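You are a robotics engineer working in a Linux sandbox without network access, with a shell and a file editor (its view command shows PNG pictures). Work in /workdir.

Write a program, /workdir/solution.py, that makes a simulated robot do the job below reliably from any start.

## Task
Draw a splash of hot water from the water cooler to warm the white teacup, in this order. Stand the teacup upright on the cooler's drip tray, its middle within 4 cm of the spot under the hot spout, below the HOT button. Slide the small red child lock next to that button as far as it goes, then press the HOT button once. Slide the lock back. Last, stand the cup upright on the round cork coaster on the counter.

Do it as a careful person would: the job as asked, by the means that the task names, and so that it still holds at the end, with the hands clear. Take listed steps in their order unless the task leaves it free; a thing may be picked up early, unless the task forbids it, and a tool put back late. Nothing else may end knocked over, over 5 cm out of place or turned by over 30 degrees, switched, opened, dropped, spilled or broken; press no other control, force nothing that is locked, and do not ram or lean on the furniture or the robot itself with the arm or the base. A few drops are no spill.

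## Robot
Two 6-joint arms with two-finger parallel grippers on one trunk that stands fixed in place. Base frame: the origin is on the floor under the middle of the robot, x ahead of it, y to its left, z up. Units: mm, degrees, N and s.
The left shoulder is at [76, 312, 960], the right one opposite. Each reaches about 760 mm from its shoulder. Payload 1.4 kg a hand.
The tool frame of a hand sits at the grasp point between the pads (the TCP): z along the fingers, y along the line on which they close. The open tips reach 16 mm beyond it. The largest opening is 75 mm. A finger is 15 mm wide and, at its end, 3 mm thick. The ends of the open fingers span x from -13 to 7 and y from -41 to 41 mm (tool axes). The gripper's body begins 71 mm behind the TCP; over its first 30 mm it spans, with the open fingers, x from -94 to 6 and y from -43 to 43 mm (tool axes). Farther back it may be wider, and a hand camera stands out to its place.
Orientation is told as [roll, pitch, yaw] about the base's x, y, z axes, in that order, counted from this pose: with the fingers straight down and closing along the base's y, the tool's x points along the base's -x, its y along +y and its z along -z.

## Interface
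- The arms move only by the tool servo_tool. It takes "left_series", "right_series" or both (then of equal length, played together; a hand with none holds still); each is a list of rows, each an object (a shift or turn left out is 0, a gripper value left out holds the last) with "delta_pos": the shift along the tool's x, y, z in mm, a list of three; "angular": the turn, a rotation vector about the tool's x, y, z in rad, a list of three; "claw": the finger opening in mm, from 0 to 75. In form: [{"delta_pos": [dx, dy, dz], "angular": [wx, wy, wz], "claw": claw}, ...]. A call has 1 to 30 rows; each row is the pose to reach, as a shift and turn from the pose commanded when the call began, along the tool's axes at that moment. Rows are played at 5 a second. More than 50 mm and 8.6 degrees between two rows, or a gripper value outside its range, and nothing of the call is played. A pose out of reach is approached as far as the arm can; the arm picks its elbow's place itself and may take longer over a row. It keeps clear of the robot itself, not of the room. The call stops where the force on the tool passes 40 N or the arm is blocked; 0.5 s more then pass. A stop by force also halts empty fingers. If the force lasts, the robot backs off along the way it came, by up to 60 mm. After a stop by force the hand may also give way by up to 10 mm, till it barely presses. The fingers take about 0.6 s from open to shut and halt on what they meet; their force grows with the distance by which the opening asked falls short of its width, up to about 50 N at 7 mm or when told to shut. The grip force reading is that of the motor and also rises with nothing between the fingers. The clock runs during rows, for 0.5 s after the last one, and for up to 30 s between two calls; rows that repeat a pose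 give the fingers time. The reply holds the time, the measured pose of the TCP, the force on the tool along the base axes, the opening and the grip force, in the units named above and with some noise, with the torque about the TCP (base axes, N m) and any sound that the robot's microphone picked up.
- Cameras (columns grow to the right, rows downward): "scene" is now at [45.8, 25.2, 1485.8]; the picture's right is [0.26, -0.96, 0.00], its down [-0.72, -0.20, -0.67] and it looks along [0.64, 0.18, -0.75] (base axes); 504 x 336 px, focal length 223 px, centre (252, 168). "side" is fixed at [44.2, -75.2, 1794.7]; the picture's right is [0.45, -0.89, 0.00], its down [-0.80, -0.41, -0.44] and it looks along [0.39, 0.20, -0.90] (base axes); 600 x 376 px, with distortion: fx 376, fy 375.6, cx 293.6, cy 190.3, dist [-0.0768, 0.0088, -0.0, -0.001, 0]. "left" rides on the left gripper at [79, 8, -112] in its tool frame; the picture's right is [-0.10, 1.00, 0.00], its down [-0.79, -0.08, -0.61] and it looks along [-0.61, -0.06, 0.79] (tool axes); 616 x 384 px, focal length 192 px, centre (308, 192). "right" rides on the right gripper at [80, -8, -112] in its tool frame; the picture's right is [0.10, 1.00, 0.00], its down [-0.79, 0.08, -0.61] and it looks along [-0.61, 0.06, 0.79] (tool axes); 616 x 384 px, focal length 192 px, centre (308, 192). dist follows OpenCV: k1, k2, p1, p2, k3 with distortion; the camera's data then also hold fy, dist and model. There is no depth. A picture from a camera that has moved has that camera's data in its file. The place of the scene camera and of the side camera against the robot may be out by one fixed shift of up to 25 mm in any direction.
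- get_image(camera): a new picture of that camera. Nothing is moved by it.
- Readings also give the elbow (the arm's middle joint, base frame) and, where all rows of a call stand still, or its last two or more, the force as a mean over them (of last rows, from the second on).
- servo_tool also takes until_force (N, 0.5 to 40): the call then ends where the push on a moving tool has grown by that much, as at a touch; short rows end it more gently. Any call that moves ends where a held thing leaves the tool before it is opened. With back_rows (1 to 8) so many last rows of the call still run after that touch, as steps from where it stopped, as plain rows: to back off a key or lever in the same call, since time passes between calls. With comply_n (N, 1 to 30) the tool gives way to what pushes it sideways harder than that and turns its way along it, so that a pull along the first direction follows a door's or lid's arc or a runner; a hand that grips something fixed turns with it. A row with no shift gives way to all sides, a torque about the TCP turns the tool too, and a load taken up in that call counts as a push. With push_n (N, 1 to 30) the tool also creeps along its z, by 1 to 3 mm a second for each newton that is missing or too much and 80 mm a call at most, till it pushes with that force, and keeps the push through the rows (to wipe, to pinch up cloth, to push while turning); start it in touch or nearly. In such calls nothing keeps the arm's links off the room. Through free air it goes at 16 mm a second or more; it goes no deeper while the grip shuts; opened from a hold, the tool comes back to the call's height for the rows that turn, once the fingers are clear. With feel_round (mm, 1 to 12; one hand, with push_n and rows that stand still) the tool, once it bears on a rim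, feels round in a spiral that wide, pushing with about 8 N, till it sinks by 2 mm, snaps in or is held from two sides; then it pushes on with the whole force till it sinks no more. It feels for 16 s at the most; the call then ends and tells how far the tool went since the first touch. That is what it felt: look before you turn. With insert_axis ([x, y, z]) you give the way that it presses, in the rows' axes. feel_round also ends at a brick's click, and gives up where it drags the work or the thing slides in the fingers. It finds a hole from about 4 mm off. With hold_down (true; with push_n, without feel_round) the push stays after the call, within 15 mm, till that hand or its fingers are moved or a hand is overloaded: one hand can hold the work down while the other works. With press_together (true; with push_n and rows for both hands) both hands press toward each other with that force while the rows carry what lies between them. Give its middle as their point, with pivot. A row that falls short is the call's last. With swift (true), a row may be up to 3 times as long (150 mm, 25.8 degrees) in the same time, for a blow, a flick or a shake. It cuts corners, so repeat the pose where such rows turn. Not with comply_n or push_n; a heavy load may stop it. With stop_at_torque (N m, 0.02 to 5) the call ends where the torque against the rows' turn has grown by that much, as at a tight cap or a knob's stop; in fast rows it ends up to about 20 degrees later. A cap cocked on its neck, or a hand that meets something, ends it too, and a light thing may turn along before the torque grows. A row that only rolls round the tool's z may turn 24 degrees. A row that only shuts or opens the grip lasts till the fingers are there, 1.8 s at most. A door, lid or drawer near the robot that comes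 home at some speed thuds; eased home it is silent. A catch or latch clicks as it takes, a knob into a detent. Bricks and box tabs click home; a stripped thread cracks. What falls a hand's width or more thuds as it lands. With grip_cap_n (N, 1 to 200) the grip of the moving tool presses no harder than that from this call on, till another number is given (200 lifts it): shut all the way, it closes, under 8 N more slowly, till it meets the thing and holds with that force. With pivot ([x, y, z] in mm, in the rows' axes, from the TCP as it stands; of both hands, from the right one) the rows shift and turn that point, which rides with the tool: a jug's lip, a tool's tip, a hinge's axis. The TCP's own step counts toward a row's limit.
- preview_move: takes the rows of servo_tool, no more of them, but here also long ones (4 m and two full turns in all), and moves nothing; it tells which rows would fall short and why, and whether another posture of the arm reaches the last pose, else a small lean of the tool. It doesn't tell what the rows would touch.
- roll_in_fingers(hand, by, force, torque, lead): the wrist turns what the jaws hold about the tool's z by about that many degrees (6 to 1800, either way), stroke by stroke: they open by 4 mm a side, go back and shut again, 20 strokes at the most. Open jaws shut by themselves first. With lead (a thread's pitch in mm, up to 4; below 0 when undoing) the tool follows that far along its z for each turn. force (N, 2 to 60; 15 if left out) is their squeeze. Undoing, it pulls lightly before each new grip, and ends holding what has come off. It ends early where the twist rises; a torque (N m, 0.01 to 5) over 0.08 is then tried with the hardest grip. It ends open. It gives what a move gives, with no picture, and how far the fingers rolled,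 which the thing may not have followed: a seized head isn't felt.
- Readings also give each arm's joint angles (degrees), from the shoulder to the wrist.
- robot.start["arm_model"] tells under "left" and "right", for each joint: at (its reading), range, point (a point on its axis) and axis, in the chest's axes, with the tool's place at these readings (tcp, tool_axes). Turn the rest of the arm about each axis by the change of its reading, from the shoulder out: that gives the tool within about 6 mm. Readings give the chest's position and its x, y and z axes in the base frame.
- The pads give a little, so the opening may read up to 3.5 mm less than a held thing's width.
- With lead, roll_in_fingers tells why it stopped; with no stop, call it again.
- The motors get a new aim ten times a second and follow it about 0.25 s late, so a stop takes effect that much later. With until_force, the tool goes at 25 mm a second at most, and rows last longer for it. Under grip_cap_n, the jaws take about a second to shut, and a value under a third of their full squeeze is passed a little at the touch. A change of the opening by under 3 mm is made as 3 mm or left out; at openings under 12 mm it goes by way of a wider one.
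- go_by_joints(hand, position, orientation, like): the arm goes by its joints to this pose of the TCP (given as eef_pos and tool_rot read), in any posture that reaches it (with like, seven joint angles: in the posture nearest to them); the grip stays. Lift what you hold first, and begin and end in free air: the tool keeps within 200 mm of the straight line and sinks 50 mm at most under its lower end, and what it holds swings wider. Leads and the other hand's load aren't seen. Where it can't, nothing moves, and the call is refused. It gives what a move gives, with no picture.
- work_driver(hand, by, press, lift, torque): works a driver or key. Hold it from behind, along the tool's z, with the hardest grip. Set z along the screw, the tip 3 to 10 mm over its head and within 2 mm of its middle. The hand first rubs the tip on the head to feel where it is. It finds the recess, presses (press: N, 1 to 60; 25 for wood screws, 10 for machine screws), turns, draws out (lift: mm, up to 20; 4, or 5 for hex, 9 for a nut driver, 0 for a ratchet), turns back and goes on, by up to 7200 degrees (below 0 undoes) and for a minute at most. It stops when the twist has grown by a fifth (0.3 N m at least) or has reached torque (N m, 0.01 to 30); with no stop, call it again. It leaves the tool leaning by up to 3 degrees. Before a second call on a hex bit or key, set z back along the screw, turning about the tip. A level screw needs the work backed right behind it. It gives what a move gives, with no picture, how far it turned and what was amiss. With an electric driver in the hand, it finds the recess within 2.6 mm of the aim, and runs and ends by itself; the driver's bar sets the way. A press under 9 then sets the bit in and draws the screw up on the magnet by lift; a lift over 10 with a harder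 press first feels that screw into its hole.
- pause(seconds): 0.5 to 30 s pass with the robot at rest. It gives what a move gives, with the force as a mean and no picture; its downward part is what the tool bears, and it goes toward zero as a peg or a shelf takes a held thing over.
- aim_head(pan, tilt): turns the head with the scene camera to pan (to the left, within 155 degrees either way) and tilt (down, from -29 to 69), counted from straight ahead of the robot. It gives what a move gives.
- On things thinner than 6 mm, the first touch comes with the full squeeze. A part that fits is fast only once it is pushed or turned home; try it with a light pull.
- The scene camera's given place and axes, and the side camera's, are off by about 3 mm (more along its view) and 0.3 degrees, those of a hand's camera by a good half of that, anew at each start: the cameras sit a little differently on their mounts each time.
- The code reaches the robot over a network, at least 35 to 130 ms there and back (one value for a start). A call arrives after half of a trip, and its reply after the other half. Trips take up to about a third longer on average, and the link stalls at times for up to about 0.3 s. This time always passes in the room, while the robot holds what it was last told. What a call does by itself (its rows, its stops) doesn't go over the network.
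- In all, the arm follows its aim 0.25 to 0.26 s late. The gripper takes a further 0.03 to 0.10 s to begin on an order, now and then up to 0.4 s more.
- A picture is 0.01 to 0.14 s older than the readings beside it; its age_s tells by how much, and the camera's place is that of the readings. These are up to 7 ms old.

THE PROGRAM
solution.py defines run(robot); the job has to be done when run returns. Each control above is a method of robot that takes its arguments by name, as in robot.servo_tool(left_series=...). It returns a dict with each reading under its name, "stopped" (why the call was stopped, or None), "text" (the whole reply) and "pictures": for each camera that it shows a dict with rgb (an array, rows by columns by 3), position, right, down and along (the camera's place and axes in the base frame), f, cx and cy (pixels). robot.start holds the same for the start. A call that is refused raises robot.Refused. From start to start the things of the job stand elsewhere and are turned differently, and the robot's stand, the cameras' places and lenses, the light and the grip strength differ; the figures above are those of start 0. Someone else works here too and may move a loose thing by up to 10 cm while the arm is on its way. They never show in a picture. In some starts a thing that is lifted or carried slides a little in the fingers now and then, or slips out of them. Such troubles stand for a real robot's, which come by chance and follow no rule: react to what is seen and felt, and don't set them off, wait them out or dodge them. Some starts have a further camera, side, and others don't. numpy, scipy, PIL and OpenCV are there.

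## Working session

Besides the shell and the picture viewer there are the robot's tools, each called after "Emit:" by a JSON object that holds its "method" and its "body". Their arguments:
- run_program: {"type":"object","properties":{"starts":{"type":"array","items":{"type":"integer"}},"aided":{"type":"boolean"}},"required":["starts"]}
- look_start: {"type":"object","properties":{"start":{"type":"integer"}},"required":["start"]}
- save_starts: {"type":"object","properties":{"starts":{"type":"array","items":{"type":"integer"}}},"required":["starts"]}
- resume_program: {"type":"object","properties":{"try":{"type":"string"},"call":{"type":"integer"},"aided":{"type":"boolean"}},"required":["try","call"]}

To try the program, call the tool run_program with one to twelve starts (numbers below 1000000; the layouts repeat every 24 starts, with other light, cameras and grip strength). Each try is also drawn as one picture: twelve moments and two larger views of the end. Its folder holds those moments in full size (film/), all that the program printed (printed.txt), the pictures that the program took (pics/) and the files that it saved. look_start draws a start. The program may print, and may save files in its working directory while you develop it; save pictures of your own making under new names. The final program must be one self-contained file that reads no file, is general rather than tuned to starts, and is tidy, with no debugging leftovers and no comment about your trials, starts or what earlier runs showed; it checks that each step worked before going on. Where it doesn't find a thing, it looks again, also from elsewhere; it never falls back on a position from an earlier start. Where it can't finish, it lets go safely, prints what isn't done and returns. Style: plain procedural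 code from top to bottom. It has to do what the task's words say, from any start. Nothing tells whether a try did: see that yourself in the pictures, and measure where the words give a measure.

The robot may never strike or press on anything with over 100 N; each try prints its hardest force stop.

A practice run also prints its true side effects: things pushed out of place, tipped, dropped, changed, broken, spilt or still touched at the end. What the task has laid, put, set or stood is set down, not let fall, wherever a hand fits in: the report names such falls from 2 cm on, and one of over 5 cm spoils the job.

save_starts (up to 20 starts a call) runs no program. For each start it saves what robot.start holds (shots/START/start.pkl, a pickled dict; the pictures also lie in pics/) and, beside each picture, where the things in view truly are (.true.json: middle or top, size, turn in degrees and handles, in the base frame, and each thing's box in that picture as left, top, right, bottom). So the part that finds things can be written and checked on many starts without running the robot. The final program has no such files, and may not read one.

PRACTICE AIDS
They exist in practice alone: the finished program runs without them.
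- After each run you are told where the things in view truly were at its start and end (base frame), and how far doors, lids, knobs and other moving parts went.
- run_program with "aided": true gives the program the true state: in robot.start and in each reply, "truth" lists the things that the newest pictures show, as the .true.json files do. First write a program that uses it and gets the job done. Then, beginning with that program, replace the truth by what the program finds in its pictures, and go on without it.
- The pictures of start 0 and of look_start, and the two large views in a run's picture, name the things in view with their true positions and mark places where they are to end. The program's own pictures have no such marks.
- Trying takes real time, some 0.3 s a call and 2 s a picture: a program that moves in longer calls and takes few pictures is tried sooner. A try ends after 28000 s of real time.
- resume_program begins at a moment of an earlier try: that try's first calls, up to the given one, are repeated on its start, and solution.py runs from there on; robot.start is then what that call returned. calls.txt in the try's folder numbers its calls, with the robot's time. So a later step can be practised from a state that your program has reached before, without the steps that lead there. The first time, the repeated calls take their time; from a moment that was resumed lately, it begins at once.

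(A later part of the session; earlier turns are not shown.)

Emit:
{"method": "run_program", "body": {"starts": [1000,1001,1002,1003,1004,1005,1006,1007,1008,1009,1010,1011], "aided": false}}

```text
start 1000: the program ran to its end; ended at 355 s after 300 calls; force stops 0; side effects: none; picture: runs/026_start1000/film.png
truly, at the start (base frame, mm): teacup middle [335.0, 280.0, 941.0], turned -1.0 degrees; tray under the hot spout top [585.0, -180.0, 600.0], turned -90.0 degrees; water cooler child lock middle [512.0, -115.0, 900.0], slid to -0.0 (shut 0.0, open 22.0); water cooler hot button middle [516.0, -180.0, 900.0], slid to -0.0 (shut 0.0, open 3.0); cork coaster middle [541.0, 450.0, 913.0], turned 57.0 degrees; water cooler cold button middle [516.0, -300.0, 900.0], slid to -0.0 (shut 0.0, open 3.0); dishwasher start button middle [316.0, 731.0, 815.0], slid to -0.0 (shut 0.0, open 3.0); water bill envelope middle [510.0, 672.0, 911.0], turned 20.0 degrees; end cabinet drawer middle [518.0, 429.0, 776.0], slid to 0.0 (shut 0.0, open 420.0); power bill envelope middle [540.0, 692.0, 914.0], turned -10.0 degrees; dishwasher cancel button middle [316.0, 801.0, 815.0], slid to -0.0 (shut 0.0, open 3.0); empty five-gallon jug middle [690.0, -250.0, 1242.0], turned 0.0 degrees
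truly, at the end (base frame, mm): teacup middle [542.0, 448.0, 947.0], turned -161.0 degrees; tray under the hot spout top [585.0, -180.0, 600.0], turned -90.0 degrees; water cooler child lock middle [512.0, -115.0, 900.0], slid to -0.0 (shut 0.0, open 22.0); water cooler hot button middle [516.0, -180.0, 900.0], slid to -0.0 (shut 0.0, open 3.0); cork coaster middle [541.0, 450.0, 913.0], turned 57.0 degrees; dishwasher start button middle [316.0, 731.0, 815.0], slid to -0.0 (shut 0.0, open 3.0); water bill envelope middle [510.0, 672.0, 911.0], turned 20.0 degrees; dishwasher cancel button middle [316.0, 801.0, 815.0], slid to -0.0 (shut 0.0, open 3.0); water cooler cold button middle [516.0, -300.0, 900.0], slid to -0.0 (shut 0.0, open 3.0); power bill envelope middle [540.0, 692.0, 914.0], turned -10.0 degrees; end cabinet drawer middle [518.0, 429.0, 776.0], slid to 0.0 (shut 0.0, open 420.0)
truly, parts that move: water cooler child lock slides from 0 (shut) to 22 (open) mm: -0 at the start, -0 to 22 on the way, -0 at the end; water cooler hot button slides from 0 (shut) to 3 (open) mm: -0 at the start, -0 to 3 on the way, -0 at the end; water cooler cold button slides from 0 (shut) to 3 (open) mm: -0 at the start, -0 to -0 on the way, -0 at the end; dishwasher start button slides from 0 (shut) to 3 (open) mm: -0 at the start, -0 to -0 on the way, -0 at the end; end cabinet drawer slides from 0 (shut) to 420 (open) mm: 0 at the start, 0 to 0 on the way, 0 at the end; dishwasher cancel button slides from 0 (shut) to 3 (open) mm: -0 at the start, -0 to -0 on the way, -0 at the end; water cooler door turns from 0 (shut) to 100 (open) degrees: 0 at the start, 0 to 0 on the way, 0 at the end
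Trouble: the fingers missed the cup.
Done: the cup stands on the coaster with its splash of hot water.

start 1001: the program ran to its end; ended at 359 s after 292 calls; force stops 0; side effects: none; picture: runs/026_start1001/film.png
truly, at the start (base frame, mm): teacup middle [495.0, 205.0, 941.0], turned 102.0 degrees; tray under the hot spout top [585.0, -230.0, 600.0], turned -90.0 degrees; water cooler child lock middle [512.0, -165.0, 900.0], slid to -0.0 (shut 0.0, open 22.0); water cooler hot button middle [516.0, -230.0, 900.0], slid to -0.0 (shut 0.0, open 3.0); cork coaster middle [492.0, 342.0, 913.0], turned -167.0 degrees; water cooler cold button middle [516.0, -350.0, 900.0], slid to -0.0 (shut 0.0, open 3.0); water bill envelope middle [464.0, 550.0, 911.0], turned 20.0 degrees; power bill envelope middle [494.0, 570.0, 914.0], turned -10.0 degrees; dishwasher start button middle [316.0, 681.0, 815.0], slid to -0.0 (shut 0.0, open 3.0); dishwasher cancel button middle [316.0, 751.0, 815.0], slid to -0.0 (shut 0.0, open 3.0); end cabinet drawer middle [518.0, 379.0, 776.0], slid to 0.0 (shut 0.0, open 420.0); empty five-gallon jug middle [690.0, -300.0, 1242.0], turned 0.0 degrees
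truly, at the end (base frame, mm): teacup middle [491.0, 345.0, 947.0], turned -179.0 degrees; tray under the hot spout top [585.0, -230.0, 600.0], turned -90.0 degrees; water cooler child lock middle [512.0, -165.0, 900.0], slid to -0.0 (shut 0.0, open 22.0); water cooler hot button middle [516.0, -230.0, 900.0], slid to -0.0 (shut 0.0, open 3.0); cork coaster middle [492.0, 342.0, 913.0], turned -167.0 degrees; water bill envelope middle [464.0, 550.0, 911.0], turned 20.0 degrees; dishwasher start button middle [316.0, 681.0, 815.0], slid to -0.0 (shut 0.0, open 3.0); power bill envelope middle [494.0, 570.0, 914.0], turned -10.0 degrees; dishwasher cancel button middle [316.0, 751.0, 815.0], slid to -0.0 (shut 0.0, open 3.0); water cooler cold button middle [516.0, -350.0, 900.0], slid to -0.0 (shut 0.0, open 3.0); end cabinet drawer middle [518.0, 379.0, 776.0], slid to 0.0 (shut 0.0, open 420.0)
truly, parts that move: water cooler child lock slides from 0 (shut) to 22 (open) mm: -0 at the start, -0 to 22 on the way, -0 at the end; water cooler hot button slides from 0 (shut) to 3 (open) mm: -0 at the start, -0 to 3 on the way, -0 at the end; water cooler cold button slides from 0 (shut) to 3 (open) mm: -0 at the start, -0 to -0 on the way, -0 at the end; dishwasher start button slides from 0 (shut) to 3 (open) mm: -0 at the start, -0 to -0 on the way, -0 at the end; dishwasher cancel button slides from 0 (shut) to 3 (open) mm: -0 at the start, -0 to -0 on the way, -0 at the end; end cabinet drawer slides from 0 (shut) to 420 (open) mm: 0 at the start, 0 to 0 on the way, 0 at the end; water cooler door turns from 0 (shut) to 100 (open) degrees: 0 at the start, 0 to 0 on the way, 0 at the end
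Done: the cup stands on the coaster with its splash of hot water.

start 1002: the program ran to its end; ended at 340 s after 289 calls; force stops 0; side effects: none; picture: runs/026_start1002/film.png
truly, at the start (base frame, mm): teacup middle [556.0, 256.0, 941.0], turned 176.0 degrees; tray under the hot spout top [585.0, -180.0, 600.0], turned -90.0 degrees; water cooler child lock middle [512.0, -115.0, 900.0], slid to -0.0 (shut 0.0, open 22.0); water cooler hot button middle [516.0, -180.0, 900.0], slid to -0.0 (shut 0.0, open 3.0); cork coaster middle [535.0, 425.0, 913.0], turned 35.0 degrees; water cooler cold button middle [516.0, -300.0, 900.0], slid to -0.0 (shut 0.0, open 3.0); dishwasher start button middle [316.0, 731.0, 815.0], slid to -0.0 (shut 0.0, open 3.0); water bill envelope middle [551.0, 600.0, 911.0], turned 20.0 degrees; end cabinet drawer middle [518.0, 429.0, 776.0], slid to 0.0 (shut 0.0, open 420.0); power bill envelope middle [581.0, 620.0, 914.0], turned -10.0 degrees; dishwasher cancel button middle [316.0, 801.0, 815.0], slid to -0.0 (shut 0.0, open 3.0); empty five-gallon jug middle [690.0, -250.0, 1242.0], turned 0.0 degrees
truly, at the end (base frame, mm): teacup middle [529.0, 422.0, 947.0], turned -164.0 degrees; tray under the hot spout top [585.0, -180.0, 600.0], turned -90.0 degrees; water cooler child lock middle [512.0, -115.0, 900.0], slid to -0.0 (shut 0.0, open 22.0); water cooler hot button middle [516.0, -180.0, 900.0], slid to -0.0 (shut 0.0, open 3.0); cork coaster middle [535.0, 425.0, 913.0], turned 35.0 degrees; dishwasher start button middle [316.0, 731.0, 815.0], slid to -0.0 (shut 0.0, open 3.0); water bill envelope middle [551.0, 600.0, 911.0], turned 20.0 degrees; water cooler cold button middle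 [516.0, -300.0, 900.0], slid to -0.0 (shut 0.0, open 3.0); power bill envelope middle [581.0, 620.0, 914.0], turned -10.0 degrees; end cabinet drawer middle [518.0, 429.0, 776.0], slid to 0.0 (shut 0.0, open 420.0)
truly, parts that move: water cooler child lock slides from 0 (shut) to 22 (open) mm: -0 at the start, -0 to 22 on the way, -0 at the end; water cooler hot button slides from 0 (shut) to 3 (open) mm: -0 at the start, -0 to 3 on the way, -0 at the end; water cooler cold button slides from 0 (shut) to 3 (open) mm: -0 at the start, -0 to -0 on the way, -0 at the end; dishwasher start button slides from 0 (shut) to 3 (open) mm: -0 at the start, -0 to -0 on the way, -0 at the end; end cabinet drawer slides from 0 (shut) to 420 (open) mm: 0 at the start, 0 to 0 on the way, 0 at the end; dishwasher cancel button slides from 0 (shut) to 3 (open) mm: -0 at the start, -0 to -0 on the way, -0 at the end; water cooler door turns from 0 (shut) to 100 (open) degrees: 0 at the start, 0 to 0 on the way, 0 at the end
Done: the cup stands on the coaster with its splash of hot water.

start 1003: the program ran to its end; ended at 349 s after 300 calls; force stops 0; side effects: none; picture: runs/026_start1003/film.png
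truly, at the start (base frame, mm): teacup middle [501.0, 245.0, 941.0], turned -14.0 degrees; tray under the hot spout top [585.0, -180.0, 600.0], turned -90.0 degrees; water cooler child lock middle [512.0, -115.0, 900.0], slid to -0.0 (shut 0.0, open 22.0); water cooler hot button middle [516.0, -180.0, 900.0], slid to -0.0 (shut 0.0, open 3.0); cork coaster middle [425.0, 420.0, 913.0], turned -100.0 degrees; water cooler cold button middle [516.0, -300.0, 900.0], slid to -0.0 (shut 0.0, open 3.0); dishwasher start button middle [316.0, 731.0, 815.0], slid to -0.0 (shut 0.0, open 3.0); end cabinet drawer middle [518.0, 429.0, 776.0], slid to 0.0 (shut 0.0, open 420.0); water bill envelope middle [581.0, 600.0, 911.0], turned 20.0 degrees; dishwasher cancel button middle [316.0, 801.0, 815.0], slid to -0.0 (shut 0.0, open 3.0); empty five-gallon jug middle [690.0, -250.0, 1242.0], turned 0.0 degrees; power bill envelope middle [611.0, 620.0, 914.0], turned -10.0 degrees
truly, at the end (base frame, mm): teacup middle [418.0, 420.0, 947.0], turned -162.0 degrees; tray under the hot spout top [585.0, -180.0, 600.0], turned -90.0 degrees; water cooler child lock middle [512.0, -115.0, 900.0], slid to -0.0 (shut 0.0, open 22.0); water cooler hot button middle [516.0, -180.0, 900.0], slid to -0.0 (shut 0.0, open 3.0); cork coaster middle [425.0, 420.0, 913.0], turned -100.0 degrees; dishwasher start button middle [316.0, 731.0, 815.0], slid to -0.0 (shut 0.0, open 3.0); dishwasher cancel button middle [316.0, 801.0, 815.0], slid to -0.0 (shut 0.0, open 3.0); water bill envelope middle [581.0, 600.0, 911.0], turned 20.0 degrees; water cooler cold button middle [516.0, -300.0, 900.0], slid to -0.0 (shut 0.0, open 3.0); end cabinet drawer middle [518.0, 429.0, 776.0], slid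 to 0.0 (shut 0.0, open 420.0); power bill envelope middle [611.0, 620.0, 914.0], turned -10.0 degrees
truly, parts that move: water cooler child lock slides from 0 (shut) to 22 (open) mm: -0 at the start, -0 to 22 on the way, -0 at the end; water cooler hot button slides from 0 (shut) to 3 (open) mm: -0 at the start, -0 to 3 on the way, -0 at the end; water cooler cold button slides from 0 (shut) to 3 (open) mm: -0 at the start, -0 to -0 on the way, -0 at the end; dishwasher start button slides from 0 (shut) to 3 (open) mm: -0 at the start, -0 to -0 on the way, -0 at the end; end cabinet drawer slides from 0 (shut) to 420 (open) mm: 0 at the start, 0 to 0 on the way, 0 at the end; dishwasher cancel button slides from 0 (shut) to 3 (open) mm: -0 at the start, -0 to -0 on the way, -0 at the end; water cooler door turns from 0 (shut) to 100 (open) degrees: 0 at the start, 0 to 0 on the way, 0 at the end
Done: the cup stands on the coaster with its splash of hot water.

start 1004: the program ran to its end; ended at 264 s after 230 calls; force stops 0; side effects: none; picture: runs/026_start1004/film.png
truly, at the start (base frame, mm): teacup middle [433.0, -293.0, 941.0], turned 122.0 degrees; tray under the hot spout top [286.0, -753.0, 600.0], turned -135.0 degrees; water cooler child lock middle [281.0, -656.0, 900.0], slid to -0.0 (shut 0.0, open 22.0); water cooler hot button middle [238.0, -704.0, 900.0], slid to -0.0 (shut 0.0, open 3.0); cork coaster middle [600.0, -142.0, 913.0], turned 140.0 degrees; water cooler cold button middle [153.0, -789.0, 900.0], slid to -0.0 (shut 0.0, open 3.0); dishwasher start button middle [740.0, 81.0, 815.0], slid to -0.0 (shut 0.0, open 3.0); dishwasher cancel button middle [790.0, 131.0, 815.0], slid to -0.0 (shut 0.0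, open 3.0)
truly, at the end (base frame, mm): teacup middle [598.0, -149.0, 947.0], turned -162.0 degrees; tray under the hot spout top [286.0, -753.0, 600.0], turned -135.0 degrees; water cooler child lock middle [281.0, -656.0, 900.0], slid to -0.0 (shut 0.0, open 22.0); water cooler hot button middle [238.0, -704.0, 900.0], slid to -0.0 (shut 0.0, open 3.0); cork coaster middle [600.0, -142.0, 913.0], turned 140.0 degrees; water cooler cold button middle [153.0, -789.0, 900.0], slid to -0.0 (shut 0.0, open 3.0); empty five-gallon jug middle [311.0, -877.0, 1242.0], turned -45.0 degrees
truly, parts that move: water cooler child lock slides from 0 (shut) to 22 (open) mm: -0 at the start, -0 to 22 on the way, -0 at the end; water cooler hot button slides from 0 (shut) to 3 (open) mm: -0 at the start, -0 to 3 on the way, -0 at the end; water cooler cold button slides from 0 (shut) to 3 (open) mm: -0 at the start, -0 to -0 on the way, -0 at the end; dishwasher start button slides from 0 (shut) to 3 (open) mm: -0 at the start, -0 to -0 on the way, -0 at the end; dishwasher cancel button slides from 0 (shut) to 3 (open) mm: -0 at the start, -0 to -0 on the way, -0 at the end; end cabinet drawer slides from 0 (shut) to 420 (open) mm: 0 at the start, 0 to 0 on the way, 0 at the end; water cooler door turns from 0 (shut) to 100 (open) degrees: 0 at the start, 0 to 0 on the way, 0 at the end
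Done: the cup stands on the coaster with its splash of hot water.

start 1005: the program ran to its end; ended at 348 s after 306 calls; force stops 0; side effects: none; picture: runs/026_start1005/film.png
truly, at the start (base frame, mm): teacup middle [486.0, 236.0, 941.0], turned 177.0 degrees; tray under the hot spout top [585.0, -180.0, 600.0], turned -90.0 degrees; water cooler child lock middle [512.0, -115.0, 900.0], slid to -0.0 (shut 0.0, open 22.0); water cooler hot button middle [516.0, -180.0, 900.0], slid to -0.0 (shut 0.0, open 3.0); cork coaster middle [540.0, 413.0, 913.0], turned -139.0 degrees; water cooler cold button middle [516.0, -300.0, 900.0], slid to -0.0 (shut 0.0, open 3.0); dishwasher start button middle [316.0, 731.0, 815.0], slid to -0.0 (shut 0.0, open 3.0); water bill envelope middle [549.0, 600.0, 911.0], turned 20.0 degrees; end cabinet drawer middle [518.0, 429.0, 776.0], slid to 0.0 (shut 0.0, open 420.0); power bill envelope middle [579.0, 620.0, 914.0], turned -10.0 degrees; dishwasher cancel button middle [316.0, 801.0, 815.0], slid to -0.0 (shut 0.0, open 3.0); empty five-gallon jug middle [690.0, -250.0, 1242.0], turned 0.0 degrees
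truly, at the end (base frame, mm): teacup middle [536.0, 407.0, 947.0], turned -169.0 degrees; tray under the hot spout top [585.0, -180.0, 600.0], turned -90.0 degrees; water cooler child lock middle [512.0, -115.0, 900.0], slid to -0.0 (shut 0.0, open 22.0); water cooler hot button middle [516.0, -180.0, 900.0], slid to -0.0 (shut 0.0, open 3.0); cork coaster middle [540.0, 413.0, 913.0], turned -139.0 degrees; dishwasher start button middle [316.0, 731.0, 815.0], slid to -0.0 (shut 0.0, open 3.0); water bill envelope middle [549.0, 600.0, 911.0], turned 20.0 degrees; dishwasher cancel button middle [316.0, 801.0, 815.0], slid to -0.0 (shut 0.0, open 3.0); power bill envelope middle [579.0, 620.0, 914.0], turned -10.0 degrees; end cabinet drawer middle [518.0, 429.0, 776.0], slid to 0.0 (shut 0.0, open 420.0); water cooler cold button middle [516.0, -300.0, 900.0], slid to -0.0 (shut 0.0, open 3.0)
truly, parts that move: water cooler child lock slides from 0 (shut) to 22 (open) mm: -0 at the start, -0 to 22 on the way, -0 at the end; water cooler hot button slides from 0 (shut) to 3 (open) mm: -0 at the start, -0 to 3 on the way, -0 at the end; water cooler cold button slides from 0 (shut) to 3 (open) mm: -0 at the start, -0 to -0 on the way, -0 at the end; dishwasher start button slides from 0 (shut) to 3 (open) mm: -0 at the start, -0 to -0 on the way, -0 at the end; end cabinet drawer slides from 0 (shut) to 420 (open) mm: 0 at the start, 0 to 0 on the way, 0 at the end; dishwasher cancel button slides from 0 (shut) to 3 (open) mm: -0 at the start, -0 to -0 on the way, -0 at the end; water cooler door turns from 0 (shut) to 100 (open) degrees: 0 at the start, 0 to 0 on the way, 0 at the end
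Done: the cup stands on the coaster with its splash of hot water.

start 1006: the program ran to its end; ended at 353 s after 310 calls; force stops 0; side effects: none; picture: runs/026_start1006/film.png
truly, at the start (base frame, mm): teacup middle [493.0, 265.0, 941.0], turned -70.0 degrees; tray under the hot spout top [585.0, -180.0, 600.0], turned -90.0 degrees; water cooler child lock middle [512.0, -115.0, 900.0], slid to -0.0 (shut 0.0, open 22.0); water cooler hot button middle [516.0, -180.0, 900.0], slid to -0.0 (shut 0.0, open 3.0); cork coaster middle [530.0, 447.0, 913.0], turned 24.0 degrees; water cooler cold button middle [516.0, -300.0, 900.0], slid to -0.0 (shut 0.0, open 3.0); dishwasher start button middle [316.0, 731.0, 815.0], slid to -0.0 (shut 0.0, open 3.0); water bill envelope middle [547.0, 600.0, 911.0], turned 20.0 degrees; end cabinet drawer middle [518.0, 429.0, 776.0], slid to 0.0 (shut 0.0, open 420.0); power bill envelope middle [577.0, 620.0, 914.0], turned -10.0 degrees; dishwasher cancel button middle [316.0, 801.0, 815.0], slid to -0.0 (shut 0.0, open 3.0); empty five-gallon jug middle [690.0, -250.0, 1242.0], turned 0.0 degrees
truly, at the end (base frame, mm): teacup middle [521.0, 447.0, 947.0], turned -166.0 degrees; tray under the hot spout top [585.0, -180.0, 600.0], turned -90.0 degrees; water cooler child lock middle [512.0, -115.0, 900.0], slid to -0.0 (shut 0.0, open 22.0); water cooler hot button middle [516.0, -180.0, 900.0], slid to -0.0 (shut 0.0, open 3.0); cork coaster middle [530.0, 447.0, 913.0], turned 24.0 degrees; dishwasher start button middle [316.0, 731.0, 815.0], slid to -0.0 (shut 0.0, open 3.0); water bill envelope middle [547.0, 600.0, 911.0], turned 20.0 degrees; water cooler cold button middle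 [516.0, -300.0, 900.0], slid to -0.0 (shut 0.0, open 3.0); power bill envelope middle [577.0, 620.0, 914.0], turned -10.0 degrees; end cabinet drawer middle [518.0, 429.0, 776.0], slid to 0.0 (shut 0.0, open 420.0)
truly, parts that move: water cooler child lock slides from 0 (shut) to 22 (open) mm: -0 at the start, -0 to 22 on the way, -0 at the end; water cooler hot button slides from 0 (shut) to 3 (open) mm: -0 at the start, -0 to 3 on the way, -0 at the end; water cooler cold button slides from 0 (shut) to 3 (open) mm: -0 at the start, -0 to -0 on the way, -0 at the end; dishwasher start button slides from 0 (shut) to 3 (open) mm: -0 at the start, -0 to -0 on the way, -0 at the end; end cabinet drawer slides from 0 (shut) to 420 (open) mm: 0 at the start, 0 to 0 on the way, 0 at the end; dishwasher cancel button slides from 0 (shut) to 3 (open) mm: -0 at the start, -0 to -0 on the way, -0 at the end; water cooler door turns from 0 (shut) to 100 (open) degrees: 0 at the start, 0 to 0 on the way, 0 at the end
Done: the cup stands on the coaster with its splash of hot water.

start 1007: the program ran to its end; ended at 445 s after 373 calls; force stops 0; side effects: teacup tipped; spilled 48 ml or g; teacup was dropped, not set down; something was spilt; picture: runs/026_start1007/film.png
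truly, at the start (base frame, mm): teacup middle [472.0, 257.0, 941.0], turned -107.0 degrees; tray under the hot spout top [585.0, -180.0, 600.0], turned -90.0 degrees; water cooler child lock middle [512.0, -115.0, 900.0], slid to -0.0 (shut 0.0, open 22.0); water cooler hot button middle [516.0, -180.0, 900.0], slid to -0.0 (shut 0.0, open 3.0); cork coaster middle [559.0, 411.0, 913.0], turned -117.0 degrees; water cooler cold button middle [516.0, -300.0, 900.0], slid to -0.0 (shut 0.0, open 3.0); dishwasher start button middle [316.0, 731.0, 815.0], slid to -0.0 (shut 0.0, open 3.0); water bill envelope middle [510.0, 666.0, 911.0], turned 20.0 degrees; end cabinet drawer middle [518.0, 429.0, 776.0], slid to 0.0 (shut 0.0, open 420.0); power bill envelope middle [540.0, 686.0, 914.0], turned -10.0 degrees; dishwasher cancel button middle [316.0, 801.0, 815.0], slid to -0.0 (shut 0.0, open 3.0); empty five-gallon jug middle [690.0, -250.0, 1242.0], turned 0.0 degrees
truly, at the end (base frame, mm): teacup middle [481.0, -288.0, 29.0], turned -51.0 degrees; tray under the hot spout top [585.0, -180.0, 600.0], turned -90.0 degrees; water cooler child lock middle [512.0, -115.0, 900.0], slid to -0.0 (shut 0.0, open 22.0); water cooler hot button middle [516.0, -180.0, 900.0], slid to -0.0 (shut 0.0, open 3.0); cork coaster middle [559.0, 411.0, 913.0], turned -117.0 degrees; dishwasher start button middle [316.0, 731.0, 815.0], slid to -0.0 (shut 0.0, open 3.0); water bill envelope middle [510.0, 666.0, 911.0], turned 20.0 degrees; dishwasher cancel button middle [316.0, 801.0, 815.0], slid to -0.0 (shut 0.0, open 3.0); power bill envelope middle [540.0, 686.0, 914.0], turned -10.0 degrees; water cooler cold button middle [516.0, -300.0, 900.0], slid to -0.0 (shut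 0.0, open 3.0); end cabinet drawer middle [518.0, 429.0, 776.0], slid to 0.0 (shut 0.0, open 420.0)
truly, parts that move: water cooler child lock slides from 0 (shut) to 22 (open) mm: -0 at the start, -0 to 22 on the way, -0 at the end; water cooler hot button slides from 0 (shut) to 3 (open) mm: -0 at the start, -0 to 3 on the way, -0 at the end; water cooler cold button slides from 0 (shut) to 3 (open) mm: -0 at the start, -0 to -0 on the way, -0 at the end; dishwasher start button slides from 0 (shut) to 3 (open) mm: -0 at the start, -0 to -0 on the way, -0 at the end; end cabinet drawer slides from 0 (shut) to 420 (open) mm: 0 at the start, 0 to 0 on the way, 0 at the end; dishwasher cancel button slides from 0 (shut) to 3 (open) mm: -0 at the start, -0 to -0 on the way, -0 at the end; water cooler door turns from 0 (shut) to 100 (open) degrees: 0 at the start, 0 to 0 on the way, -0 at the end
Trouble: the cup slipped out of the fingers.
Trouble while withdrawing: the left arm was stopped (stopped in row 1 (right hand): the held thing left the tool; the commanded pose is now the measured one).
Trouble: the right hand did not see the cup.
Trouble: the right hand did not see the cup.
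Trouble: the right hand did not see the cup.
Trouble: the right hand did not see the cup.
Trouble: the right hand did not see the cup.
Not done: stand the cup on the coaster

start 1008: the program ran to its end; ended at 322 s after 284 calls; force stops 0; side effects: none; picture: runs/026_start1008/film.png
truly, at the start (base frame, mm): teacup middle [387.0, 227.0, 941.0], turned -80.0 degrees; tray under the hot spout top [585.0, -230.0, 600.0], turned -90.0 degrees; water cooler child lock middle [512.0, -165.0, 900.0], slid to -0.0 (shut 0.0, open 22.0); water cooler hot button middle [516.0, -230.0, 900.0], slid to -0.0 (shut 0.0, open 3.0); cork coaster middle [527.0, 378.0, 913.0], turned 36.0 degrees; water cooler cold button middle [516.0, -350.0, 900.0], slid to -0.0 (shut 0.0, open 3.0); water bill envelope middle [465.0, 550.0, 911.0], turned 20.0 degrees; power bill envelope middle [495.0, 570.0, 914.0], turned -10.0 degrees; dishwasher start button middle [316.0, 681.0, 815.0], slid to -0.0 (shut 0.0, open 3.0); dishwasher cancel button middle [316.0, 751.0, 815.0], slid to -0.0 (shut 0.0, open 3.0); end cabinet drawer middle [518.0, 379.0, 776.0], slid to 0.0 (shut 0.0, open 420.0); empty five-gallon jug middle [690.0, -300.0, 1242.0], turned 0.0 degrees
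truly, at the end (base frame, mm): teacup middle [520.0, 377.0, 947.0], turned -171.0 degrees; tray under the hot spout top [585.0, -230.0, 600.0], turned -90.0 degrees; water cooler child lock middle [512.0, -165.0, 900.0], slid to -0.0 (shut 0.0, open 22.0); water cooler hot button middle [516.0, -230.0, 900.0], slid to -0.0 (shut 0.0, open 3.0); cork coaster middle [527.0, 378.0, 913.0], turned 36.0 degrees; water bill envelope middle [465.0, 550.0, 911.0], turned 20.0 degrees; dishwasher start button middle [316.0, 681.0, 815.0], slid to -0.0 (shut 0.0, open 3.0); power bill envelope middle [495.0, 570.0, 914.0], turned -10.0 degrees; dishwasher cancel button middle [316.0, 751.0, 815.0], slid to -0.0 (shut 0.0, open 3.0); water cooler cold button middle [516.0, -350.0, 900.0], slid to -0.0 (shut 0.0, open 3.0); end cabinet drawer middle [518.0, 379.0, 776.0], slid to 0.0 (shut 0.0, open 420.0)
truly, parts that move: water cooler child lock slides from 0 (shut) to 22 (open) mm: -0 at the start, -0 to 22 on the way, -0 at the end; water cooler hot button slides from 0 (shut) to 3 (open) mm: -0 at the start, -0 to 3 on the way, -0 at the end; water cooler cold button slides from 0 (shut) to 3 (open) mm: -0 at the start, -0 to -0 on the way, -0 at the end; dishwasher start button slides from 0 (shut) to 3 (open) mm: -0 at the start, -0 to -0 on the way, -0 at the end; dishwasher cancel button slides from 0 (shut) to 3 (open) mm: -0 at the start, -0 to -0 on the way, -0 at the end; end cabinet drawer slides from 0 (shut) to 420 (open) mm: 0 at the start, 0 to 0 on the way, 0 at the end; water cooler door turns from 0 (shut) to 100 (open) degrees: 0 at the start, 0 to 0 on the way, 0 at the end
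Done: the cup stands on the coaster with its splash of hot water.

start 1009: the program ran to its end; ended at 346 s after 304 calls; force stops 0; side effects: none; picture: runs/026_start1009/film.png
truly, at the start (base frame, mm): teacup middle [379.0, 300.0, 941.0], turned 178.0 degrees; tray under the hot spout top [585.0, -180.0, 600.0], turned -90.0 degrees; water cooler child lock middle [512.0, -115.0, 900.0], slid to -0.0 (shut 0.0, open 22.0); water cooler hot button middle [516.0, -180.0, 900.0], slid to -0.0 (shut 0.0, open 3.0); cork coaster middle [469.0, 456.0, 913.0], turned 37.0 degrees; water cooler cold button middle [516.0, -300.0, 900.0], slid to -0.0 (shut 0.0, open 3.0); dishwasher start button middle [316.0, 731.0, 815.0], slid to -0.0 (shut 0.0, open 3.0); water bill envelope middle [510.0, 666.0, 911.0], turned 20.0 degrees; end cabinet drawer middle [518.0, 429.0, 776.0], slid to 0.0 (shut 0.0, open 420.0); power bill envelope middle [540.0, 686.0, 914.0], turned -10.0 degrees; dishwasher cancel button middle [316.0, 801.0, 815.0], slid to -0.0 (shut 0.0, open 3.0); empty five-gallon jug middle [690.0, -250.0, 1242.0], turned 0.0 degrees
truly, at the end (base frame, mm): teacup middle [460.0, 456.0, 947.0], turned -158.0 degrees; tray under the hot spout top [585.0, -180.0, 600.0], turned -90.0 degrees; water cooler child lock middle [512.0, -115.0, 900.0], slid to -0.0 (shut 0.0, open 22.0); water cooler hot button middle [516.0, -180.0, 900.0], slid to -0.0 (shut 0.0, open 3.0); cork coaster middle [469.0, 456.0, 913.0], turned 37.0 degrees; dishwasher start button middle [316.0, 731.0, 815.0], slid to -0.0 (shut 0.0, open 3.0); water bill envelope middle [510.0, 666.0, 911.0], turned 20.0 degrees; dishwasher cancel button middle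 [316.0, 801.0, 815.0], slid to -0.0 (shut 0.0, open 3.0); power bill envelope middle [540.0, 686.0, 914.0], turned -10.0 degrees; water cooler cold button middle [516.0, -300.0, 900.0], slid to -0.0 (shut 0.0, open 3.0); end cabinet drawer middle [518.0, 429.0, 776.0], slid to 0.0 (shut 0.0, open 420.0)
truly, parts that move: water cooler child lock slides from 0 (shut) to 22 (open) mm: -0 at the start, -0 to 22 on the way, -0 at the end; water cooler hot button slides from 0 (shut) to 3 (open) mm: -0 at the start, -0 to 3 on the way, -0 at the end; water cooler cold button slides from 0 (shut) to 3 (open) mm: -0 at the start, -0 to -0 on the way, -0 at the end; dishwasher start button slides from 0 (shut) to 3 (open) mm: -0 at the start, -0 to -0 on the way, -0 at the end; end cabinet drawer slides from 0 (shut) to 420 (open) mm: 0 at the start, 0 to 0 on the way, 0 at the end; dishwasher cancel button slides from 0 (shut) to 3 (open) mm: -0 at the start, -0 to -0 on the way, -0 at the end; water cooler door turns from 0 (shut) to 100 (open) degrees: 0 at the start, 0 to 0 on the way, 0 at the end
Done: the cup stands on the coaster with its splash of hot water.

start 1010: the program ran to its end; ended at 324 s after 280 calls; force stops 0; side effects: none; picture: runs/026_start1010/film.png
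truly, at the start (base frame, mm): teacup middle [490.0, 311.0, 941.0], turned 170.0 degrees; tray under the hot spout top [585.0, -180.0, 600.0], turned -90.0 degrees; water cooler child lock middle [512.0, -115.0, 900.0], slid to -0.0 (shut 0.0, open 22.0); water cooler hot button middle [516.0, -180.0, 900.0], slid to -0.0 (shut 0.0, open 3.0); cork coaster middle [366.0, 494.0, 913.0], turned 137.0 degrees; water cooler cold button middle [516.0, -300.0, 900.0], slid to -0.0 (shut 0.0, open 3.0); water bill envelope middle [510.0, 655.0, 911.0], turned 20.0 degrees; dishwasher start button middle [316.0, 731.0, 815.0], slid to -0.0 (shut 0.0, open 3.0); end cabinet drawer middle [518.0, 429.0, 776.0], slid to 0.0 (shut 0.0, open 420.0); power bill envelope middle [540.0, 675.0, 914.0], turned -10.0 degrees; dishwasher cancel button middle [316.0, 801.0, 815.0], slid to -0.0 (shut 0.0, open 3.0); empty five-gallon jug middle [690.0, -250.0, 1242.0], turned 0.0 degrees
truly, at the end (base frame, mm): teacup middle [361.0, 493.0, 947.0], turned -149.0 degrees; tray under the hot spout top [585.0, -180.0, 600.0], turned -90.0 degrees; water cooler child lock middle [512.0, -115.0, 900.0], slid to -0.0 (shut 0.0, open 22.0); water cooler hot button middle [516.0, -180.0, 900.0], slid to -0.0 (shut 0.0, open 3.0); cork coaster middle [366.0, 494.0, 913.0], turned 137.0 degrees; dishwasher start button middle [316.0, 731.0, 815.0], slid to -0.0 (shut 0.0, open 3.0); water bill envelope middle [510.0, 655.0, 911.0], turned 20.0 degrees; dishwasher cancel button middle [316.0, 801.0, 815.0], slid to -0.0 (shut 0.0, open 3.0); power bill envelope middle [540.0, 675.0, 914.0], turned -10.0 degrees; water cooler cold button middle [516.0, -300.0, 900.0], slid to -0.0 (shut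 0.0, open 3.0); end cabinet drawer middle [518.0, 429.0, 776.0], slid to 0.0 (shut 0.0, open 420.0)
truly, parts that move: water cooler child lock slides from 0 (shut) to 22 (open) mm: -0 at the start, -0 to 22 on the way, -0 at the end; water cooler hot button slides from 0 (shut) to 3 (open) mm: -0 at the start, -0 to 3 on the way, -0 at the end; water cooler cold button slides from 0 (shut) to 3 (open) mm: -0 at the start, -0 to -0 on the way, -0 at the end; dishwasher start button slides from 0 (shut) to 3 (open) mm: -0 at the start, -0 to -0 on the way, -0 at the end; end cabinet drawer slides from 0 (shut) to 420 (open) mm: 0 at the start, 0 to 0 on the way, 0 at the end; dishwasher cancel button slides from 0 (shut) to 3 (open) mm: -0 at the start, -0 to -0 on the way, -0 at the end; water cooler door turns from 0 (shut) to 100 (open) degrees: 0 at the start, 0 to 0 on the way, 0 at the end
Done: the cup stands on the coaster with its splash of hot water.

start 1011: the program ran to its end; ended at 372 s after 325 calls; force stops 0; side effects: none; picture: runs/026_start1011/film.png
truly, at the start (base frame, mm): teacup middle [564.0, 272.0, 941.0], turned 6.0 degrees; tray under the hot spout top [585.0, -180.0, 600.0], turned -90.0 degrees; water cooler child lock middle [512.0, -115.0, 900.0], slid to -0.0 (shut 0.0, open 22.0); water cooler hot button middle [516.0, -180.0, 900.0], slid to -0.0 (shut 0.0, open 3.0); cork coaster middle [455.0, 441.0, 913.0], turned 176.0 degrees; water cooler cold button middle [516.0, -300.0, 900.0], slid to -0.0 (shut 0.0, open 3.0); dishwasher start button middle [316.0, 731.0, 815.0], slid to -0.0 (shut 0.0, open 3.0); water bill envelope middle [547.0, 600.0, 911.0], turned 20.0 degrees; end cabinet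 drawer middle [518.0, 429.0, 776.0], slid to 0.0 (shut 0.0, open 420.0); power bill envelope middle [577.0, 620.0, 914.0], turned -10.0 degrees; dishwasher cancel button middle [316.0, 801.0, 815.0], slid to -0.0 (shut 0.0, open 3.0); empty five-gallon jug middle [690.0, -250.0, 1242.0], turned 0.0 degrees
truly, at the end (base frame, mm): teacup middle [456.0, 438.0, 947.0], turned -162.0 degrees; tray under the hot spout top [585.0, -180.0, 600.0], turned -90.0 degrees; water cooler child lock middle [512.0, -115.0, 900.0], slid to -0.0 (shut 0.0, open 22.0); water cooler hot button middle [516.0, -180.0, 900.0], slid to -0.0 (shut 0.0, open 3.0); cork coaster middle [455.0, 441.0, 913.0], turned 176.0 degrees; dishwasher start button middle [316.0, 731.0, 815.0], slid to -0.0 (shut 0.0, open 3.0); water bill envelope middle [547.0, 600.0, 911.0], turned 20.0 degrees; dishwasher cancel button middle [316.0, 801.0, 815.0], slid to -0.0 (shut 0.0, open 3.0); power bill envelope middle [577.0, 620.0, 914.0], turned -10.0 degrees; water cooler cold button middle [516.0, -300.0, 900.0], slid to -0.0 (shut 0.0, open 3.0); end cabinet drawer middle [518.0, 429.0, 776.0], slid to 0.0 (shut 0.0, open 420.0)
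truly, parts that move: water cooler child lock slides from 0 (shut) to 22 (open) mm: -0 at the start, -0 to 22 on the way, -0 at the end; water cooler hot button slides from 0 (shut) to 3 (open) mm: -0 at the start, -0 to 3 on the way, -0 at the end; water cooler cold button slides from 0 (shut) to 3 (open) mm: -0 at the start, -0 to -0 on the way, -0 at the end; dishwasher start button slides from 0 (shut) to 3 (open) mm: -0 at the start, -0 to -0 on the way, -0 at the end; end cabinet drawer slides from 0 (shut) to 420 (open) mm: 0 at the start, 0 to 0 on the way, 0 at the end; dishwasher cancel button slides from 0 (shut) to 3 (open) mm: -0 at the start, -0 to -0 on the way, -0 at the end; water cooler door turns from 0 (shut) to 100 (open) degrees: 0 at the start, 0 to 0 on the way, 0 at the end
Done: the cup stands on the coaster with its splash of hot water.
```

View /workdir/runs/026_start1007/film.png

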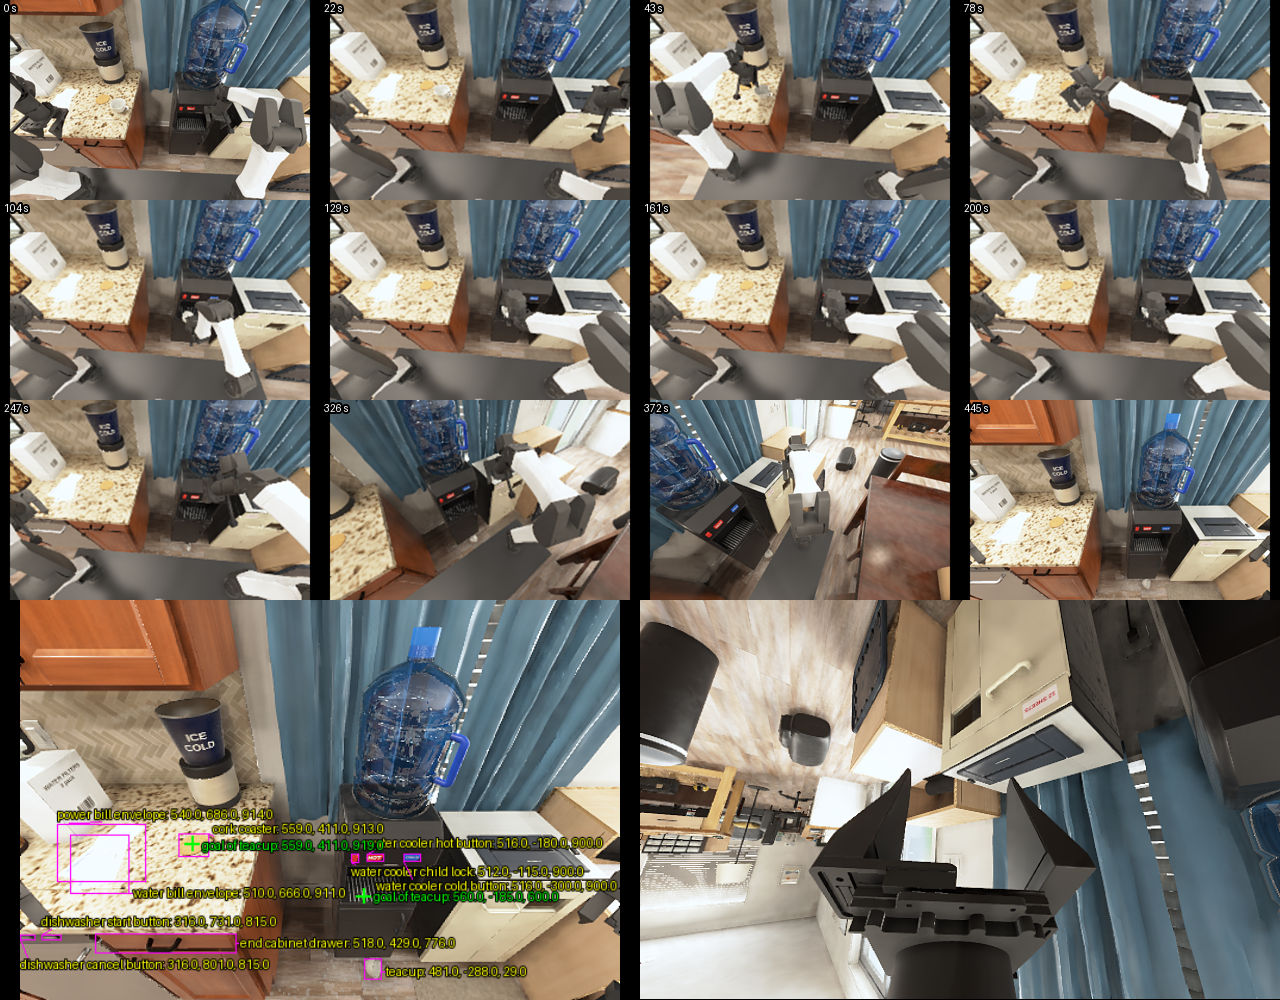

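```bash
cd /workdir; ls runs/026_start1007 runs/026_start1007/pics; sed -n 195,240p runs/026_start1007/calls.txt | cut -c1-200
```

```text
runs/026_start1007:
calls.txt
film
film.png
pics
printed.txt
solution.py

runs/026_start1007/pics:
000_left.json
000_left.png
000_right.json
000_right.png
000_scene.json
000_scene.png
000_side.json
000_side.png
008_scene.json
008_scene.png
015_right.json
015_right.png
023_scene.json
023_scene.png
028_left.json
028_left.png
030_left.json
030_left.png
034_left.json
034_left.png
037_left.json
037_left.png
063_left.json
063_left.png
075_right.json
075_right.png
092_right.json
092_right.png
095_right.json
095_right.png
097_right.json
097_right.png
115_right.json
115_right.png
124_right.json
124_right.png
158_right.json
158_right.png
161_right.json
161_right.png
176_right.json
176_right.png
208_right.json
208_right.png
216_scene.json
216_scene.png
226_right.json
226_right.png
254_scene.json
254_scene.png
263_right.json
263_right.png
266_right.json
266_right.png
268_right.json
268_right.png
270_right.json
270_right.png
272_right.json
272_right.png
287_scene.json
287_scene.png
296_right.json
296_right.png
298_right.json
298_right.png
301_right.json
301_right.png
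303_right.json
303_right.png
305_right.json
305_right.png
320_scene.json
320_scene.png
329_right.json
329_right.png
331_right.json
331_right.png
333_right.json
333_right.png
336_right.json
336_right.png
338_right.json
338_right.png
353_scene.json
353_scene.png
362_right.json
362_right.png
364_right.json
364_right.png
366_right.json
366_right.png
368_right.json
368_right.png
370_right.json
370_right.png
385_scene.json
385_scene.png
394_right.json
394_right.png
396_right.json
396_right.png
398_right.json
398_right.png
400_right.json
400_right.png
402_right.json
402_right.png
195 221.1 s servo_tool
196 221.9 s servo_tool
197 222.0 s get_image
198 224.2 s servo_tool
199 225.6 s servo_tool
200 226.4 s servo_tool
201 227.4 s servo_tool
202 228.2 s servo_tool
203 230.0 s servo_tool
204 231.3 s servo_tool
205 232.7 s servo_tool
206 233.7 s servo_tool
207 234.4 s servo_tool
208 236.0 s servo_tool
209 236.9 s servo_tool
210 238.5 s servo_tool
211 239.3 s servo_tool
212 240.8 s servo_tool
213 241.8 s servo_tool
214 243.2 s servo_tool
215 245.3 s servo_tool
216 246.9 s servo_tool
217 248.9 s servo_tool
218 250.9 s servo_tool
219 251.7 s servo_tool
220 252.4 s servo_tool
221 253.7 s aim_head
222 254.8 s pause
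223 254.8 s get_image
224 257.0 s servo_tool
225 258.8 s servo_tool
226 260.2 s servo_tool
227 262.4 s servo_tool
228 263.7 s servo_tool
229 265.3 s servo_tool
230 266.5 s servo_tool
231 267.2 s servo_tool
232 267.3 s get_image
233 268.8 s servo_tool
234 268.9 s get_image
235 270.6 s servo_tool
236 270.7 s get_image
237 272.2 s servo_tool
238 272.3 s get_image
239 274.0 s servo_tool
240 274.0 s get_image
```

```bash
cd /workdir && sed -n 193,216p runs/026_start1007/calls.txt | tr '\n' ';'; echo; sed -n 200,212p runs/026_start1007/calls.txt >/dev/null; grep -n get_image runs/026_start1007/calls.txt | head -24 | tr '\n' ' '; cat runs/026_start1007/pics/226_right.json | head -c 900; python - <<'E'
import cv2,numpy as np
d='/workdir/runs/026_start1007/pics/'
ims=[cv2.imread(d+n+'.png') for n in ('075_right','092_right','115_right','226_right')]
cv2.imwrite('/workdir/view/a1007.png',np.vstack([np.hstack(ims[:2]),np.hstack(ims[2:])]))
E
```

```text
193 218.4 s servo_tool;194 219.9 s servo_tool;195 221.1 s servo_tool;196 221.9 s servo_tool;197 222.0 s get_image;198 224.2 s servo_tool;199 225.6 s servo_tool;200 226.4 s servo_tool;201 227.4 s servo_tool;202 228.2 s servo_tool;203 230.0 s servo_tool;204 231.3 s servo_tool;205 232.7 s servo_tool;206 233.7 s servo_tool;207 234.4 s servo_tool;208 236.0 s servo_tool;209 236.9 s servo_tool;210 238.5 s servo_tool;211 239.3 s servo_tool;212 240.8 s servo_tool;213 241.8 s servo_tool;214 243.2 s servo_tool;215 245.3 s servo_tool;216 246.9 s servo_tool;
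7:7 10.5 s get_image 13:13 18.5 s get_image 20:20 26.5 s get_image 24:24 32.7 s get_image 26:26 34.5 s get_image 29:29 37.0 s get_image 32:32 40.7 s get_image 54:54 63.5 s get_image 63:63 79.3 s get_image 77:77 102.5 s get_image 79:79 104.1 s get_image 81:81 106.3 s get_image 97:97 120.9 s get_image 104:104 130.2 s get_image 135:135 157.6 s get_image 138:138 159.8 s get_image 151:151 173.4 s get_image 181:181 199.6 s get_image 188:188 209.1 s get_image 197:197 222.0 s get_image 223:223 254.8 s get_image 232:232 267.3 s get_image 234:234 268.9 s get_image 236:236 270.7 s get_image {"position": [339.9, -192.8, 687.0], "right": [-0.0738, 0.9939, -0.0818], "down": [0.001, 0.0821, 0.9967], "along": [0.9973, 0.0734, -0.007], "f": 192.5, "cx": 308.0, "cy": 192.0, "age_s": 0.03}
```

View /workdir/view/a1007.png

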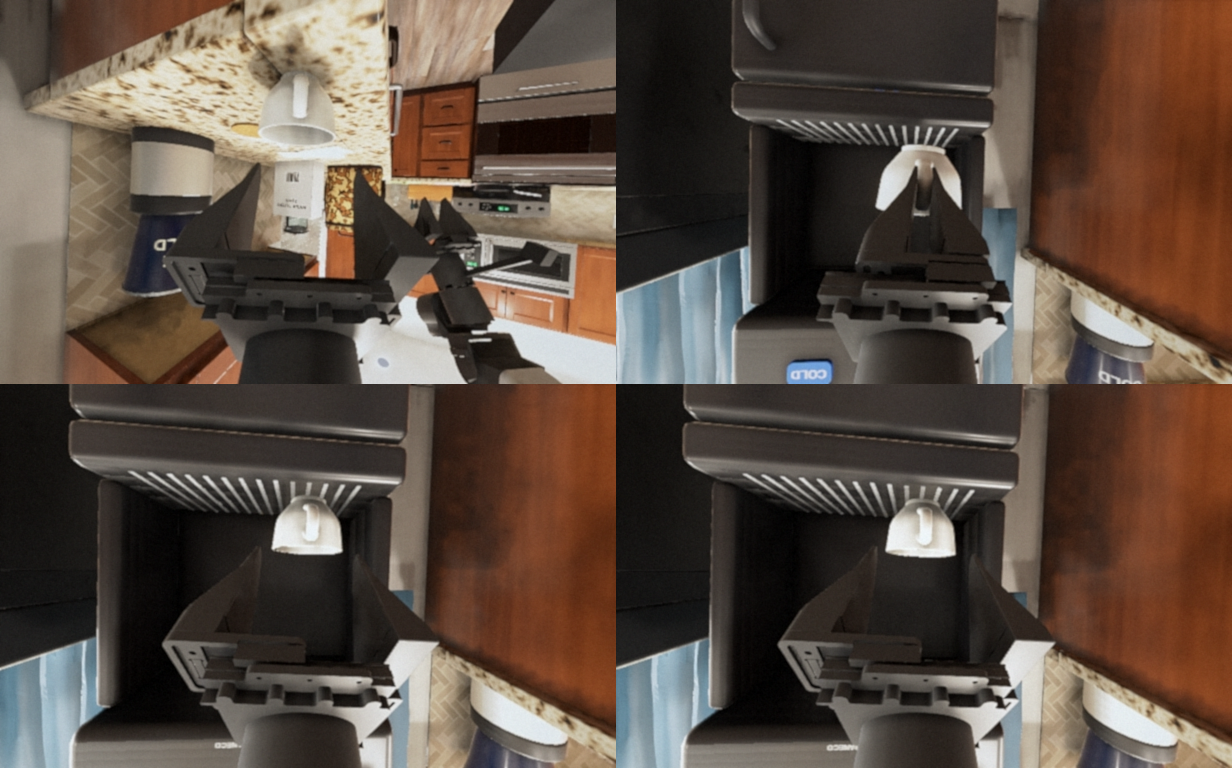

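```bash
cd /workdir && cp solution.py dev/final_v1.py && cat > solution.py <<'E'
def run(robot):
    s = robot.start
    print({k: s[k] for k in s if k.startswith('right_') and 'joint' not in k}, s.get('stopped'), s.get('heard'))
    for cam in ('right', 'scene'):
        r = robot.get_image(camera=cam)
        print([ {k: t[k] for k in t if k in ('name','centre','yaw','tilt')} for t in r.get('truth', []) if t['name'] == 'teacup'], r.get('right_opening'))
E
```

```text
(no output)
```

Emit:
{"method": "resume_program", "body": {"try": "026_start1007", "call": 203, "aided": true}}

```text
start 1007: the program ran to its end; ended at 230 s after 2 calls; force stops 0; side effects: teacup is still touched; picture: runs/027_start1007/film.png
truly, at the start (base frame, mm): teacup middle [472.0, 257.0, 941.0], turned -107.0 degrees; tray under the hot spout top [585.0, -180.0, 600.0], turned -90.0 degrees; water cooler child lock middle [512.0, -115.0, 900.0], slid to -0.0 (shut 0.0, open 22.0); water cooler hot button middle [516.0, -180.0, 900.0], slid to -0.0 (shut 0.0, open 3.0); cork coaster middle [559.0, 411.0, 913.0], turned -117.0 degrees; water cooler cold button middle [516.0, -300.0, 900.0], slid to -0.0 (shut 0.0, open 3.0); dishwasher start button middle [316.0, 731.0, 815.0], slid to -0.0 (shut 0.0, open 3.0); water bill envelope middle [510.0, 666.0, 911.0], turned 20.0 degrees; end cabinet drawer middle [518.0, 429.0, 776.0], slid to 0.0 (shut 0.0, open 420.0); power bill envelope middle [540.0, 686.0, 914.0], turned -10.0 degrees; dishwasher cancel button middle [316.0, 801.0, 815.0], slid to -0.0 (shut 0.0, open 3.0); empty five-gallon jug middle [690.0, -250.0, 1242.0], turned 0.0 degrees
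truly, at the end (base frame, mm): teacup middle [572.0, -180.0, 632.0], turned -180.0 degrees; tray under the hot spout top [585.0, -180.0, 600.0], turned -90.0 degrees; water cooler child lock middle [512.0, -115.0, 900.0], slid to -0.0 (shut 0.0, open 22.0); water cooler hot button middle [516.0, -180.0, 900.0], slid to -0.0 (shut 0.0, open 3.0); cork coaster middle [559.0, 411.0, 913.0], turned -117.0 degrees; water cooler cold button middle [516.0, -300.0, 900.0], slid to -0.0 (shut 0.0, open 3.0); dishwasher start button middle [316.0, 731.0, 815.0], slid to -0.0 (shut 0.0, open 3.0); water cooler door middle [530.0, -241.0, 289.0], turned to 0.0 degrees (shut 0.0, open 100.0); water bill envelope middle [510.0, 666.0, 911.0], turned 20.0 degrees; dishwasher cancel button middle [316.0, 801.0, 815.0], slid to -0.0 (shut 0.0, open 3.0); power bill envelope middle [540.0, 686.0, 914.0], turned -10.0 degrees; end cabinet drawer middle [518.0, 429.0, 776.0], slid to 0.0 (shut 0.0, open 420.0)
truly, parts that move: water cooler child lock slides from 0 (shut) to 22 (open) mm: -0 at the start, -0 to 22 on the way, -0 at the end; water cooler hot button slides from 0 (shut) to 3 (open) mm: -0 at the start, -0 to 3 on the way, -0 at the end; water cooler cold button slides from 0 (shut) to 3 (open) mm: -0 at the start, -0 to -0 on the way, -0 at the end; dishwasher start button slides from 0 (shut) to 3 (open) mm: -0 at the start, -0 to -0 on the way, -0 at the end; end cabinet drawer slides from 0 (shut) to 420 (open) mm: 0 at the start, 0 to 0 on the way, 0 at the end; dishwasher cancel button slides from 0 (shut) to 3 (open) mm: -0 at the start, -0 to -0 on the way, -0 at the end; water cooler door turns from 0 (shut) to 100 (open) degrees: 0 at the start, 0 to 0 on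 the way, 0 at the end
{'right_eef_pos': [524.2, -181.9, 635.2], 'right_tool_rot': [-0.4, -52.2, 0.9], 'right_contact_force': [-1.0, 0.9, 3.8], 'right_mean force': [-0.83, 0.77, 3.11], 'right_moment': [-0.05, 0.03, -0.02], 'right_opening': 10.9, 'right_grip_force': 56.9, 'right_elbow': [310.1, -218.0, 1063.8]} None None
[{'name': 'teacup', 'centre': [572.0, -180.0, 632.0], 'yaw': -180.0, 'tilt': 2}] None
[{'name': 'teacup', 'centre': [572.0, -180.0, 632.0], 'yaw': -180.0, 'tilt': 2}] None
```

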